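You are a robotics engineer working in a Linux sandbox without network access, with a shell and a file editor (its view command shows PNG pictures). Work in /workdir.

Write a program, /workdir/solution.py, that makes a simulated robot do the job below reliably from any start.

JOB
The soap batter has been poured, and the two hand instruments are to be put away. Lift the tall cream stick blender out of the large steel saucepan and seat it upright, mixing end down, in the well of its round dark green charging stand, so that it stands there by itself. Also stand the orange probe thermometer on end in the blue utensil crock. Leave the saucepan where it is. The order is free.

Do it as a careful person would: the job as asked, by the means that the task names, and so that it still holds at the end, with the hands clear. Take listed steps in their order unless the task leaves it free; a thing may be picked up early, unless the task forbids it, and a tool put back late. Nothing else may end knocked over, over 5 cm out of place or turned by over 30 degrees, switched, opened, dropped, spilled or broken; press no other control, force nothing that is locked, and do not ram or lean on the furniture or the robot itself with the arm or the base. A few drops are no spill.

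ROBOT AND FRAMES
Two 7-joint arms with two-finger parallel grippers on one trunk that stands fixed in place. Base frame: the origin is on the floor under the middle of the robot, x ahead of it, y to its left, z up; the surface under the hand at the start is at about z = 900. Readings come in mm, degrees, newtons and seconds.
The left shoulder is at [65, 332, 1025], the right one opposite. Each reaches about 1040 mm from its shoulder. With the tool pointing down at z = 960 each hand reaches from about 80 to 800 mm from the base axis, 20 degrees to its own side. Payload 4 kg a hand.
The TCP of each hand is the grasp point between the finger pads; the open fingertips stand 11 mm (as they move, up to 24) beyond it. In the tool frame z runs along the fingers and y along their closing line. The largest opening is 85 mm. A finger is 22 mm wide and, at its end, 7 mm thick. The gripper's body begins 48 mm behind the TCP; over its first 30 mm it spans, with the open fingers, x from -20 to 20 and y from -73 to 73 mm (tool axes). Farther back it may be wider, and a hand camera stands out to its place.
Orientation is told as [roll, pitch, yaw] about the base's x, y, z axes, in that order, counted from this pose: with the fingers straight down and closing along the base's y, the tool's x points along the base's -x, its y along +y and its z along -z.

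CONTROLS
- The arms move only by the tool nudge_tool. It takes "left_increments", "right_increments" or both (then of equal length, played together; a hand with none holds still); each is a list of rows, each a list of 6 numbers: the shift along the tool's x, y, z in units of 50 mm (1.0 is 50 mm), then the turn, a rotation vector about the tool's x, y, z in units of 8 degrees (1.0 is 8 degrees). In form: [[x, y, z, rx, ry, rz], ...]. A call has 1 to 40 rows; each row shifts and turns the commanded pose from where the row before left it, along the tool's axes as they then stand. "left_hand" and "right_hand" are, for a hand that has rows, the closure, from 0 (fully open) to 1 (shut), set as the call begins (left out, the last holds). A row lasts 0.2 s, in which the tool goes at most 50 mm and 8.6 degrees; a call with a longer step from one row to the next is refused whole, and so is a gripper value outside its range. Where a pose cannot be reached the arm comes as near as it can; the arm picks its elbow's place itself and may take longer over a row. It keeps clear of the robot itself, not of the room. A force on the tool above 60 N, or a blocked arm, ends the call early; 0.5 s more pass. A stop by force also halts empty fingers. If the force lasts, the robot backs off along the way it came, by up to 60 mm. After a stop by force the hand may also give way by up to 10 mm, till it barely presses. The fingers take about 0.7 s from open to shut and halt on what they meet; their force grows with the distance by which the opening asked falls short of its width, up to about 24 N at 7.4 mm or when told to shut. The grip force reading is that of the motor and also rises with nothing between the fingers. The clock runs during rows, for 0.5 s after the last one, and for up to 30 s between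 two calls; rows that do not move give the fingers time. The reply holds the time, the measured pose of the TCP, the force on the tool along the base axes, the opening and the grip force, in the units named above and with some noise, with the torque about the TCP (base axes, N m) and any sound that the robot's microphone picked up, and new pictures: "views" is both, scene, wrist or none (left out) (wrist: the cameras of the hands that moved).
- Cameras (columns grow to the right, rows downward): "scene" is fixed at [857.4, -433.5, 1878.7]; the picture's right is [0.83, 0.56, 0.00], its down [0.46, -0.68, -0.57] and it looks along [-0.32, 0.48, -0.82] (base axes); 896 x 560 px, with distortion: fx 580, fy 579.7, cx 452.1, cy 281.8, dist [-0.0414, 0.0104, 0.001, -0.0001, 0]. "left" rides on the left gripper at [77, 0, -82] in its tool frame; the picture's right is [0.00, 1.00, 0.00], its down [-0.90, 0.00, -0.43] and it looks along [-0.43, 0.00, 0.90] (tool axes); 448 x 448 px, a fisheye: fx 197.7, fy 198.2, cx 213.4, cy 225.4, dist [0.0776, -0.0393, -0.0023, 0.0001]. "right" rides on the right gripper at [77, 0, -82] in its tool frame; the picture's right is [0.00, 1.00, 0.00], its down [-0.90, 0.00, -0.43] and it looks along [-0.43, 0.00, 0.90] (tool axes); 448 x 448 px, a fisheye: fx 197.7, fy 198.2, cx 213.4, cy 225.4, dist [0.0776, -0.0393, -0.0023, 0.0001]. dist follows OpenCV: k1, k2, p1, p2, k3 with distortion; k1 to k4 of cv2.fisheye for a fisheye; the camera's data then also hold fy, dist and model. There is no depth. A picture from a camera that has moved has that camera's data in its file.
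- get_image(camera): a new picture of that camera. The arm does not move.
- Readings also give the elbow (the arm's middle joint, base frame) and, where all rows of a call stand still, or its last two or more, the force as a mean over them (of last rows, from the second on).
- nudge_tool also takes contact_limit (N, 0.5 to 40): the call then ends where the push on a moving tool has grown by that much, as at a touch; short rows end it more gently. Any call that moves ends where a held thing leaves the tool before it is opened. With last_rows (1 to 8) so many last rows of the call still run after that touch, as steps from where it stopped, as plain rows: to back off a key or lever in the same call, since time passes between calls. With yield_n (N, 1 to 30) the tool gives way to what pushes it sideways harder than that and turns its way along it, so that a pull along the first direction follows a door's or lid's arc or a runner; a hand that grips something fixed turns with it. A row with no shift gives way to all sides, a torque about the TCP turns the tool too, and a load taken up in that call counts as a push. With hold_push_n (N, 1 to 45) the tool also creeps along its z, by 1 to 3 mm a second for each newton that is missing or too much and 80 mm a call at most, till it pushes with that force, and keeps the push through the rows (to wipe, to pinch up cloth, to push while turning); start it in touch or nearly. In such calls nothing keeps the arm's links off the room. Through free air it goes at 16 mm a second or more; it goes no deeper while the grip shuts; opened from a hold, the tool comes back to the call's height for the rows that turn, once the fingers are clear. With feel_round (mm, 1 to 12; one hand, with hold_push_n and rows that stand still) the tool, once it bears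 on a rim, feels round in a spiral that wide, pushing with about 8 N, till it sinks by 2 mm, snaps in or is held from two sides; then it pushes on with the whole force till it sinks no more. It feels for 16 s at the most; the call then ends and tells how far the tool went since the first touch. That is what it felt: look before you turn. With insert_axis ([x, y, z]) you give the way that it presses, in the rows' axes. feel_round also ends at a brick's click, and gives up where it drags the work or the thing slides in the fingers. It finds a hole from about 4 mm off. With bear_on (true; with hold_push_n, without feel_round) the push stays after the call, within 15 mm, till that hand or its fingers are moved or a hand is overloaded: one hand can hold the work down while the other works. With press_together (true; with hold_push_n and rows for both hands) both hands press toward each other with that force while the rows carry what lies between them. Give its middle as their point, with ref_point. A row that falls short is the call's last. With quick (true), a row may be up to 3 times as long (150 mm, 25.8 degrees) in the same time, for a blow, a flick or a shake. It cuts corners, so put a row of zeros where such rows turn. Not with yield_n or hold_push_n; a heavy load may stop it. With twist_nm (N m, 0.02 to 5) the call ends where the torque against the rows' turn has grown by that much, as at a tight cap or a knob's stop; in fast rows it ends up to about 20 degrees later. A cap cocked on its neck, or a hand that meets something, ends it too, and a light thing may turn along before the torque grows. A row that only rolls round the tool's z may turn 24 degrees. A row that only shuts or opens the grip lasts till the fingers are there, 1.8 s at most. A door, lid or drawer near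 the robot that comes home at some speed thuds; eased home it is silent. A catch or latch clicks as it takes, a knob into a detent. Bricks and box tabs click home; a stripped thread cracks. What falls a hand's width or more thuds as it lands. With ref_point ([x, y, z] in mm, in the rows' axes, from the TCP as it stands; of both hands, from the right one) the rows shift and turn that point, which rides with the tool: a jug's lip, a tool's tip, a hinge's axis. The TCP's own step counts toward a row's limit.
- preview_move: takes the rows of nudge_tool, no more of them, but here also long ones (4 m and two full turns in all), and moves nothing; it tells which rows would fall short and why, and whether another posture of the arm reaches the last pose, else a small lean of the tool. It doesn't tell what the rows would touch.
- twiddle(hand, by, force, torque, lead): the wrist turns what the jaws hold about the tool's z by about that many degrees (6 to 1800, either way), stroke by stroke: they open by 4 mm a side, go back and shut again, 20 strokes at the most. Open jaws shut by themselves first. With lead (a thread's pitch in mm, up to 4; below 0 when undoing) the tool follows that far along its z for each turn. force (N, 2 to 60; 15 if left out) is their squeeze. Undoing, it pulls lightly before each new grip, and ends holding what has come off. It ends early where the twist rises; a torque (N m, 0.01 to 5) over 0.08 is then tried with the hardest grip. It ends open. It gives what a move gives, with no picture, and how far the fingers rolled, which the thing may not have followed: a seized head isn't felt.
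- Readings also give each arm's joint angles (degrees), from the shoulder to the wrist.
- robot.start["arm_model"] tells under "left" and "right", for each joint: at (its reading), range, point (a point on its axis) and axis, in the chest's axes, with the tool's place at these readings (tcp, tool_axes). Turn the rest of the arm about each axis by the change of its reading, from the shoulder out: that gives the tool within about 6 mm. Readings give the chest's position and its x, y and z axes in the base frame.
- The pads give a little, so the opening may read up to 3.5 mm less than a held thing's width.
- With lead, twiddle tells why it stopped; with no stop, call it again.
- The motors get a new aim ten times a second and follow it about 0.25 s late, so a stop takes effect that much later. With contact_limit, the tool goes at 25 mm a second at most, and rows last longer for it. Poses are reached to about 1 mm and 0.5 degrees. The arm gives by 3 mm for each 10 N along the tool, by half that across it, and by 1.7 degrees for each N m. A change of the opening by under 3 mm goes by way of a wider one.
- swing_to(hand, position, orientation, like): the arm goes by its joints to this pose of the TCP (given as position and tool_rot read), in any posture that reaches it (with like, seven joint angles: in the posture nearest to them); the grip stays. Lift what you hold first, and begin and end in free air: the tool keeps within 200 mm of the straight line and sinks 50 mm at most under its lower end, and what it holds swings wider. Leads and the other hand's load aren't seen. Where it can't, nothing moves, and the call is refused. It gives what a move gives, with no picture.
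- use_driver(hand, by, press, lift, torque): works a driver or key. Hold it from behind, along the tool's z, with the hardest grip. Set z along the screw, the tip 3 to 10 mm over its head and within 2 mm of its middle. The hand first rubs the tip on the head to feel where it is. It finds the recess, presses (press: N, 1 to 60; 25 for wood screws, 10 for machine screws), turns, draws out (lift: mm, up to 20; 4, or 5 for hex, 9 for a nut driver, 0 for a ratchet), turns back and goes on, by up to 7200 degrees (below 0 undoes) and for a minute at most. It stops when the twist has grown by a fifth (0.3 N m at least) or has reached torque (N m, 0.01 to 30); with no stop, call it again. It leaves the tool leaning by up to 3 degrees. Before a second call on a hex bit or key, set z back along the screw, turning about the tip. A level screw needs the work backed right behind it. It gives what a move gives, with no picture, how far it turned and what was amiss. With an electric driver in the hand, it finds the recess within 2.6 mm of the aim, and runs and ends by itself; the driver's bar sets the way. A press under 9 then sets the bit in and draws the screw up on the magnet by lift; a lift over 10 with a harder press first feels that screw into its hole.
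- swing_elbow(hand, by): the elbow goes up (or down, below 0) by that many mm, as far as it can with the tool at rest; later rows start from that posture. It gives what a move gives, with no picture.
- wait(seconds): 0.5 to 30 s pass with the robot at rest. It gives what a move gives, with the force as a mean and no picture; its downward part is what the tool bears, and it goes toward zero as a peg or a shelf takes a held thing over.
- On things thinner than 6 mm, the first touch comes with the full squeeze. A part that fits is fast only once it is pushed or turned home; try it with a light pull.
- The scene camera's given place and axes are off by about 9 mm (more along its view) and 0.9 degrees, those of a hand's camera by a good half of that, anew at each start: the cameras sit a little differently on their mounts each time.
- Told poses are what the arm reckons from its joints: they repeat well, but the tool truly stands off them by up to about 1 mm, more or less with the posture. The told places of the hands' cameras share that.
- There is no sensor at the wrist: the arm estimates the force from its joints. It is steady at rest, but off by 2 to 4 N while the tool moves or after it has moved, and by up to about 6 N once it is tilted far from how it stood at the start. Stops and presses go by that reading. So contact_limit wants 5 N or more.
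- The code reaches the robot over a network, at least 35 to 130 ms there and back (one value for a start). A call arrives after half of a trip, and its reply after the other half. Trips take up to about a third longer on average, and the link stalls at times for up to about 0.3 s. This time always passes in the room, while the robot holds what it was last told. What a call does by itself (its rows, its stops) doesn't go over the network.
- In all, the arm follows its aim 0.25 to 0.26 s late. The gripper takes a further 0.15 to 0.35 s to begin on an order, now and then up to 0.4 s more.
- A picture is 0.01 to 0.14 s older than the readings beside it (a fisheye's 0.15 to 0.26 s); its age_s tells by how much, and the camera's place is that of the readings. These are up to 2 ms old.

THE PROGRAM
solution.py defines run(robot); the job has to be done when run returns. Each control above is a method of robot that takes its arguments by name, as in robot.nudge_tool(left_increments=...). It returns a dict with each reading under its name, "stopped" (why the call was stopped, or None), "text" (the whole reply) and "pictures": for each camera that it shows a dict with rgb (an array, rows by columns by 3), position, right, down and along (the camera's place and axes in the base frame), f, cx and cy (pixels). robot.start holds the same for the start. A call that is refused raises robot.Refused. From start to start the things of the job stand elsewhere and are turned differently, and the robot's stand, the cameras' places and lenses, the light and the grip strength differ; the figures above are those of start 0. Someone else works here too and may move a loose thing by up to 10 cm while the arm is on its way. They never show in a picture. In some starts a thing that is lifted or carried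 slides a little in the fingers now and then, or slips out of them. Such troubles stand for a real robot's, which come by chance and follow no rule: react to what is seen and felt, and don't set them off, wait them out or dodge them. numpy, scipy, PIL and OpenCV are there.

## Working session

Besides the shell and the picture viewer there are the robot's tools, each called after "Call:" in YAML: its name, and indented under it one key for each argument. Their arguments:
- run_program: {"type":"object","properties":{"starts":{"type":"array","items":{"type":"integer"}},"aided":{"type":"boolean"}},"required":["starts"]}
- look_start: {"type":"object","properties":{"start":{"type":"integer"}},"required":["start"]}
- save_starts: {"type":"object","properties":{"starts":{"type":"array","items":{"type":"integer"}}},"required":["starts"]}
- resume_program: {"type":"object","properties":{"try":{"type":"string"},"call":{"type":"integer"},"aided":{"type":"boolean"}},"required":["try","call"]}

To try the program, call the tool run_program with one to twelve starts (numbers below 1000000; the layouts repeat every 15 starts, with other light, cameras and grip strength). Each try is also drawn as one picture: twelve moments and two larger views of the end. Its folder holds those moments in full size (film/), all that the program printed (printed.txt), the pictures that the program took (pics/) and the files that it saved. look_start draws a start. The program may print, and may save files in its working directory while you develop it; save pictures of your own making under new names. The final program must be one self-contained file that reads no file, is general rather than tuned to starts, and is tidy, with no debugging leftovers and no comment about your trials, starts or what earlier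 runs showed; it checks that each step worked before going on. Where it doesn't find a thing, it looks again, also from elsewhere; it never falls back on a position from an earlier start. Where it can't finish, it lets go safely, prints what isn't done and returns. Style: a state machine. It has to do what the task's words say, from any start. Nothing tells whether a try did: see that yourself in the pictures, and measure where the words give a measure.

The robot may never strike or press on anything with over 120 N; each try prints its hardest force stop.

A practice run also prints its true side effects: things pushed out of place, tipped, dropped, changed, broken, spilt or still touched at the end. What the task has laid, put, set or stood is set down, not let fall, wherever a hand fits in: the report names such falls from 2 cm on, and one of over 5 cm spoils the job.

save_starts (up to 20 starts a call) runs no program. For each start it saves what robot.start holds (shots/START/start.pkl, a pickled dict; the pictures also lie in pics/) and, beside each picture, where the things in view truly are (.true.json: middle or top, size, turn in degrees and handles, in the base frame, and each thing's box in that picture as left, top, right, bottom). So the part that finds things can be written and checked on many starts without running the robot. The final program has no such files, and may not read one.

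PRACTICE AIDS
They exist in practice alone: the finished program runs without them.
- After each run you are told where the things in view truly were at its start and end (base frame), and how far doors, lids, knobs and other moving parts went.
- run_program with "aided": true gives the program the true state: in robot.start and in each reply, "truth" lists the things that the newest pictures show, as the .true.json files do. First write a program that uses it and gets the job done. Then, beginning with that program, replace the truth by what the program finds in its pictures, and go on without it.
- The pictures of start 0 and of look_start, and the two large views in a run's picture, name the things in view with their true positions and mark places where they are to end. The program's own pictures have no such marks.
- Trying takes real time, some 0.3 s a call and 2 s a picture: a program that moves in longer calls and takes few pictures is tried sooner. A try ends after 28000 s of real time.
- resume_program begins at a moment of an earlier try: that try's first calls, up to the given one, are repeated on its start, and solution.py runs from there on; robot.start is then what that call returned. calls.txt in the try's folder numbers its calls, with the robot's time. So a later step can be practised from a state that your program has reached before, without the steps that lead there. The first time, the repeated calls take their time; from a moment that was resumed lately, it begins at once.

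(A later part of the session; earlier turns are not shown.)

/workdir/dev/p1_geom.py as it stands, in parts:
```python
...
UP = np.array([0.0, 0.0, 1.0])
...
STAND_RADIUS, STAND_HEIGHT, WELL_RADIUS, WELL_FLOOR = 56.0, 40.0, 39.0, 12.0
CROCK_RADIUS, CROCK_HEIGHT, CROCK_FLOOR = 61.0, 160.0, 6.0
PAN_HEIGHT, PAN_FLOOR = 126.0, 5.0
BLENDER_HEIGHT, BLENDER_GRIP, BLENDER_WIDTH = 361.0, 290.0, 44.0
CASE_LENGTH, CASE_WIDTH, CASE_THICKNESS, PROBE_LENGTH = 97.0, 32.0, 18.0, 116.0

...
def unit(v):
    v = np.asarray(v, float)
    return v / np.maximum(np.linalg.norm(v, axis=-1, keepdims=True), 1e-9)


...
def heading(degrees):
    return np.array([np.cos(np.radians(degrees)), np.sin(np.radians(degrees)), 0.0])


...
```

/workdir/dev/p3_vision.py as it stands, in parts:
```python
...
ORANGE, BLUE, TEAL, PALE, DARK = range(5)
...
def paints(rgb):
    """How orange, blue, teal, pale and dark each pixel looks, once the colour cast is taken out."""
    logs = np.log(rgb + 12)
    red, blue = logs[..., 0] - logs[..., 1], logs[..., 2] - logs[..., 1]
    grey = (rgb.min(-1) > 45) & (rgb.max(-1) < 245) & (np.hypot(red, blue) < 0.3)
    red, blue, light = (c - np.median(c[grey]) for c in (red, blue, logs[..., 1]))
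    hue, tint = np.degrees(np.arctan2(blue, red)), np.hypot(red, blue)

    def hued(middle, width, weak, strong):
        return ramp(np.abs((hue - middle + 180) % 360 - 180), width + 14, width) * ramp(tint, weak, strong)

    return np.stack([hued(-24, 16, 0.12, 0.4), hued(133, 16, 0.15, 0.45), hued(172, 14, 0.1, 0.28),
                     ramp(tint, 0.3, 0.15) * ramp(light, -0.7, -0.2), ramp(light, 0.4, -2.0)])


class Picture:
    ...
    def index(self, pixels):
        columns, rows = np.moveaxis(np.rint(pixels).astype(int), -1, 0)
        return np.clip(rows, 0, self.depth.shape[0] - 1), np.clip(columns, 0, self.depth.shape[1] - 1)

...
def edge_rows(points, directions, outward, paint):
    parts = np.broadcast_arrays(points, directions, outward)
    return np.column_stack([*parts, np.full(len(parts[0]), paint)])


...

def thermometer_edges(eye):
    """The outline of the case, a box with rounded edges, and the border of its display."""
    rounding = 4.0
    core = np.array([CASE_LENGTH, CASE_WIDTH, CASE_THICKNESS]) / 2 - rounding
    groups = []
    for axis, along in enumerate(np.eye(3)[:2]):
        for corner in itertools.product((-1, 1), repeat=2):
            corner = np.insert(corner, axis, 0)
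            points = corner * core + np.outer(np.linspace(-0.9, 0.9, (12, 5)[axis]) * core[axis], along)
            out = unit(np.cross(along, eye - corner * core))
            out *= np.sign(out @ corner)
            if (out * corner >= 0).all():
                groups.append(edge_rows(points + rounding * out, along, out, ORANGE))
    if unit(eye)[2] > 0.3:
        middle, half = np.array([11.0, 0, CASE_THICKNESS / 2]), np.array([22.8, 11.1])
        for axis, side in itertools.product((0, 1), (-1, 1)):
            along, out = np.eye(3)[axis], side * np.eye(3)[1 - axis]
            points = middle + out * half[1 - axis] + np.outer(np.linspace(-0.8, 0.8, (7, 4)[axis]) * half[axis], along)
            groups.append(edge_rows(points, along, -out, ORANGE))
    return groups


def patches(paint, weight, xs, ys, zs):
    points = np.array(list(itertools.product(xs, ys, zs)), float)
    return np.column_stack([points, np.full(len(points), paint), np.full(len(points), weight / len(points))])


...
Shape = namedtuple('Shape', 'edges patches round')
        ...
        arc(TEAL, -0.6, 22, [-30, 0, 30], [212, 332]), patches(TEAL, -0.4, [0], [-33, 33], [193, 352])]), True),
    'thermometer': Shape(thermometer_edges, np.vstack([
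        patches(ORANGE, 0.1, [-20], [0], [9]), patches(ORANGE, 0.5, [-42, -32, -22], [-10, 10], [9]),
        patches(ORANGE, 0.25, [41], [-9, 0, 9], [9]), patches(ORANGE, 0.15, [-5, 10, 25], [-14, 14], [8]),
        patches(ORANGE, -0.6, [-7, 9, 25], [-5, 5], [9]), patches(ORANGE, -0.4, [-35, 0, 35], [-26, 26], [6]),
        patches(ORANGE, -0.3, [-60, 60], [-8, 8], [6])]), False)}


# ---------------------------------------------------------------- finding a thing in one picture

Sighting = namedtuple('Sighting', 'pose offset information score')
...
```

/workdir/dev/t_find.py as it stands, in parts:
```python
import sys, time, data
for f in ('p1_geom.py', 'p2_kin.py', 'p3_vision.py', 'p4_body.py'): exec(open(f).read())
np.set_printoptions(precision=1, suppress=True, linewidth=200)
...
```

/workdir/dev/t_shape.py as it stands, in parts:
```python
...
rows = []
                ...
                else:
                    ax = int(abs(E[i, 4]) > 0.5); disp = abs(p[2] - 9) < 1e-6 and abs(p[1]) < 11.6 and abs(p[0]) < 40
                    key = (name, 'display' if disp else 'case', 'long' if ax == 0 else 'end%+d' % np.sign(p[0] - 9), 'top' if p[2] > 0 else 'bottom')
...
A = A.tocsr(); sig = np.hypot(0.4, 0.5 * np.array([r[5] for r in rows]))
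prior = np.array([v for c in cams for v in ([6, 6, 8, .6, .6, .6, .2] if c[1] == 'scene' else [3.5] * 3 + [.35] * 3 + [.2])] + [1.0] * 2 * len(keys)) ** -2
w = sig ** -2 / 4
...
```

View /workdir/pics/m.png

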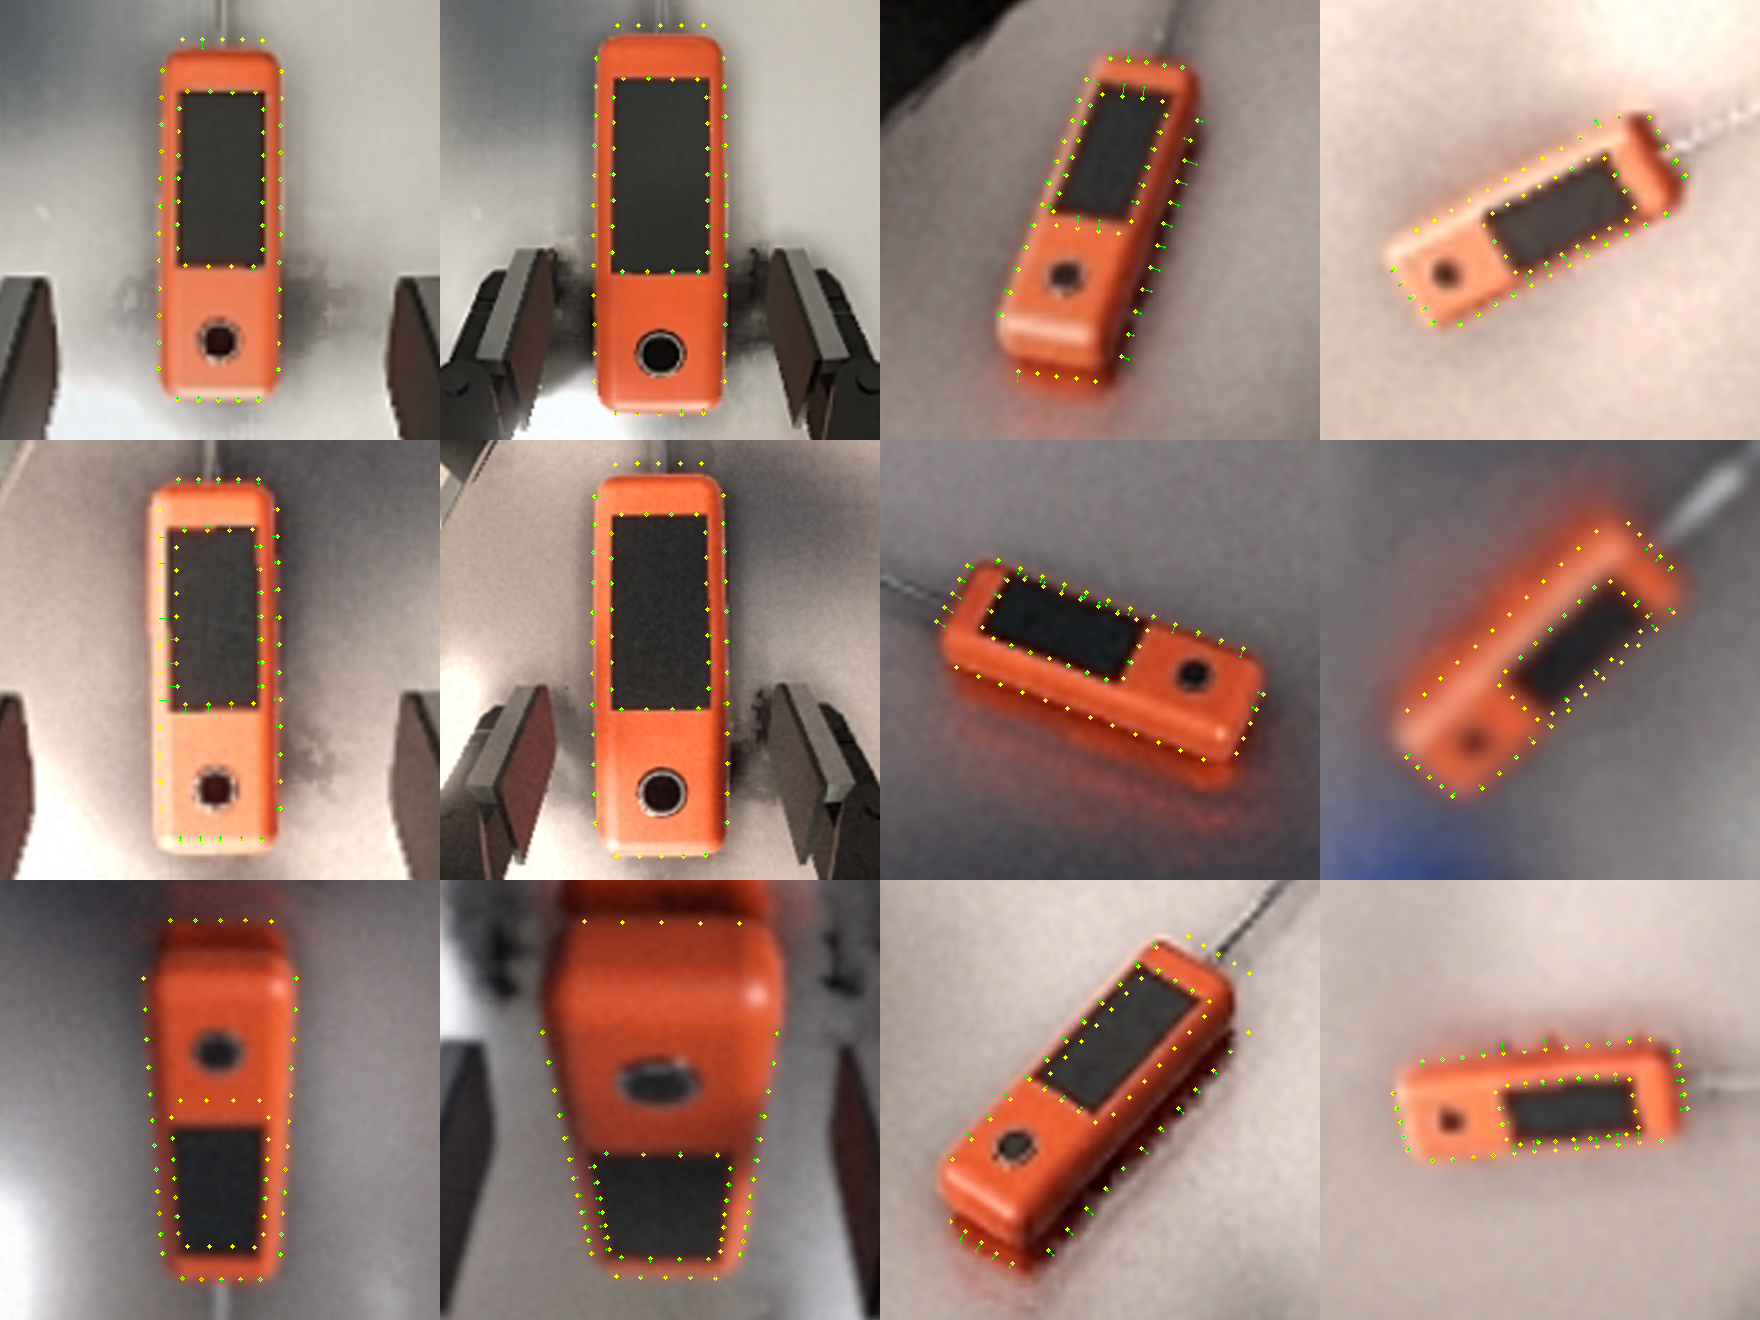

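```bash
cd /workdir/dev; python3 - <<'E'
s=open('p3_vision.py').read()
a=s.index('def thermometer_edges'); b=s.index('def patches')
s=s[:a]+'''def thermometer_edges(eye):
    """The upper outline of the case, a box with rounded edges, and the borders of its display and key."""
    rounding = 4.0
    core = np.array([CASE_LENGTH, CASE_WIDTH, CASE_THICKNESS]) / 2 - rounding
    display = np.array([22.8, 11.1])
    groups = []
    for axis, side in itertools.product((0, 1), (-1, 1)):
        along, out = np.eye(3)[axis], side * np.eye(3)[1 - axis]
        spread = np.outer(np.linspace(-0.85, 0.85, (8, 4)[axis]), along)
        corner = (out + UP) * core
        normal = unit(np.cross(along, eye - corner))
        normal *= np.sign(normal @ out)
        if normal[2] > -0.15:
            groups.append(edge_rows(corner + spread * core + rounding * normal, along, normal, ORANGE))
        if unit(eye)[2] > 0.25:
            points = [11, 0, 9] + out * display[1 - axis] + spread * display[axis]
            groups.append(edge_rows(points, along, out, DARK))
    key = np.array([heading(a) for a in range(0, 360, 45)])
    return groups + [edge_rows([-31, 0, 9] + 4.3 * key, np.cross(UP, key), key, DARK)]


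'''+s[b:]
a=s.index("    'thermometer': Shape"); b=s.index('# ---------------------------------------------------------------- finding')
s=s[:a]+'''    'thermometer': Shape(thermometer_edges, np.vstack([
        patches(ORANGE, 0.1, [-20], [0], [8]), patches(ORANGE, 0.3, [-41, -31, -20], [-9, 9], [8]),
        patches(ORANGE, 0.2, [40], [-9, 0, 9], [8]), patches(ORANGE, 0.15, [-5, 10, 25], [-14, 14], [7]),
        patches(DARK, 0.6, [-6, 11, 28], [-6, 6], [9]), patches(DARK, -0.6, [-41, -20, 40], [-8, 8], [8]),
        patches(ORANGE, -0.5, [-6, 11, 28], [-6, 6], [9]), patches(ORANGE, -0.25, [-35, 0, 35], [-27, 27], [9]),
        patches(ORANGE, -0.2, [-60, 60], [-8, 8], [9])]), False)}


'''+s[b:]
s=s.replace("(red, blue, logs[..., 1]))","(red, blue, logs.max(-1)))").replace("hued(-24, 16, 0.12, 0.4)","hued(-28, 18, 0.1, 0.35)")
open('p3_vision.py','w').write(s)
s=open('p1_geom.py').read()
s=s.replace("97.0, 32.0, 18.0, 116.0","94.0, 31.5, 17.0, 118.0").replace("61.0, 160.0, 6.0","62.0, 160.0, 9.5")
open('p1_geom.py','w').write(s)
s=open('t_shape.py').read()
s=s.replace("""ax = int(abs(E[i, 4]) > 0.5); disp = abs(p[2] - 9) < 1e-6 and abs(p[1]) < 11.6 and abs(p[0]) < 40""","""ax = int(abs(E[i, 4]) > 0.5); disp = E[i, 9] == DARK
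                    if disp and p[0] < -20: rows.append(((si, cam), (name, 'key'), Jm[i], [D['pull'][i][0], D['pull'][i] @ E[i, 6:9]], res[i], np.linalg.norm(D['pull'][i]))); continue""")
s=s.replace("[6, 6, 8, .6, .6, .6, .2]","[5, 5, 12, .6, .6, .6, .2]").replace("[3.5] * 3","[3, 3, 6]")
open('t_shape.py','w').write(s)
E
python3 t_shape.py 2>&1 | sed 's/np.float64//g; s/np.True_/flank/; s/np.False_/ring/' | head -42
```

```text
('blender', (186.0), (22.5), ring) 1268 d= [-0.6 -0.7] mad 0.24
('blender', (190.0), (23.0), flank) 96 d= [0.1 0. ] mad 0.21
('blender', (193.0), (23.0), flank) 53 d= [ 0.2 -0. ] mad 0.33
('blender', (196.0), (23.0), flank) 16 d= [0.2 0. ] mad 0.17
('blender', (199.5), (22.5), ring) 1070 d= [-1.  -0.2] mad 0.14
('blender', (344.5), (22.5), ring) 1460 d= [-0.6 -0.2] mad 0.13
('blender', (347.0), (22.6), flank) 199 d= [0.1 0. ] mad 0.21
('blender', (350.0), (22.4), flank) 16 d= [0. 0.] mad 0.22
('blender', (350.0), (22.5), flank) 218 d= [0.2 0. ] mad 0.24
('blender', (353.0), (22.3), flank) 235 d= [-0.1 -0. ] mad 0.28
('crock', (25.0), (58.4), flank) 298 d= [ 0.1 -0. ] mad 0.22
('crock', (40.0), (58.4), flank) 300 d= [ 0.1 -0. ] mad 0.22
('crock', (55.0), (58.5), flank) 302 d= [ 0.1 -0. ] mad 0.20
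('crock', (70.0), (58.5), flank) 308 d= [ 0.1 -0. ] mad 0.23
('crock', (85.0), (58.5), flank) 315 d= [ 0. -0.] mad 0.21
('crock', (100.0), (58.5), flank) 319 d= [ 0.1 -0. ] mad 0.20
('crock', (115.0), (58.6), flank) 312 d= [ 0.1 -0. ] mad 0.18
('crock', (130.0), (58.6), flank) 270 d= [ 0.4 -0. ] mad 0.25
('crock', (149.0), (61.5), flank) 78 d= [ 0.2 -0. ] mad 0.22
('crock', (155.0), (61.5), flank) 15 d= [0.4 0. ] mad 0.31
('crock', (158.5), (60.0), ring) 1797 d= [ 0.1 -0.1] mad 0.34
('stand', (12.0), (54.4), flank) 313 d= [-0.2 -0.1] mad 0.30
('stand', (17.0), (52.8), flank) 322 d= [-0.2 -0.1] mad 0.27
('stand', (22.0), (51.2), flank) 335 d= [-0.3 -0.1] mad 0.22
('stand', (27.0), (49.2), flank) 315 d= [-0.2 -0.1] mad 0.36
('stand', (31.5), (47.0), flank) 318 d= [-0.2 -0.1] mad 0.37
('stand', (36.0), (44.8), flank) 324 d= [-0.3 -0.1] mad 0.54
('stand', (38.5), (43.0), ring) 2533 d= [ 1.3 -2.7] mad 0.60
('stand', (40.0), (38.7), ring) 4861 d= [-0.  -0.3] mad 0.25
('thermometer', 'case', 'end+1', 'top') 247 d= [-0.8 -0.2] mad 0.29
('thermometer', 'case', 'end-1', 'top') 202 d= [-0.6 -0.5] mad 0.42
('thermometer', 'case', 'long', 'top') 794 d= [ 0.1 -2.1] mad 0.42
('thermometer', 'display', 'end+1', 'top') 341 d= [ 0.2 -0.1] mad 0.17
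('thermometer', 'display', 'end-1', 'top') 344 d= [ 0.4 -0.1] mad 0.19
('thermometer', 'display', 'long', 'top') 1392 d= [ 0.  -0.1] mad 0.18
('thermometer', 'key') 653 d= [ 0.4 -0.1] mad 0.25
scene mean [ 1.03 -1.27  1.31 -0.19  0.09  0.04  0.04] sd [ 3.26  2.75 11.34  0.54  0.57  0.44  0.07]
left mean [ 0.7   0.43  0.07 -0.07  0.11 -0.04 -0.09] sd [1.53 1.83 3.72 0.22 0.27 0.2  0.12]
right mean [ 0.75 -0.18  0.52 -0.09  0.11  0.06 -0.1 ] sd [1.96 2.3  5.97 0.21 0.22 0.31 0.08]
(35, 'left') [-0.83 -1.48  0.51  0.07  0.26  0.11 -0.07]
(35, 'right') [-2.96 -3.01  5.54 -0.03  0.31  0.13 -0.06]
(35, 'scene') [-0.36 -6.16  0.13 -0.06 -0.95  0.96 -0.03]
```

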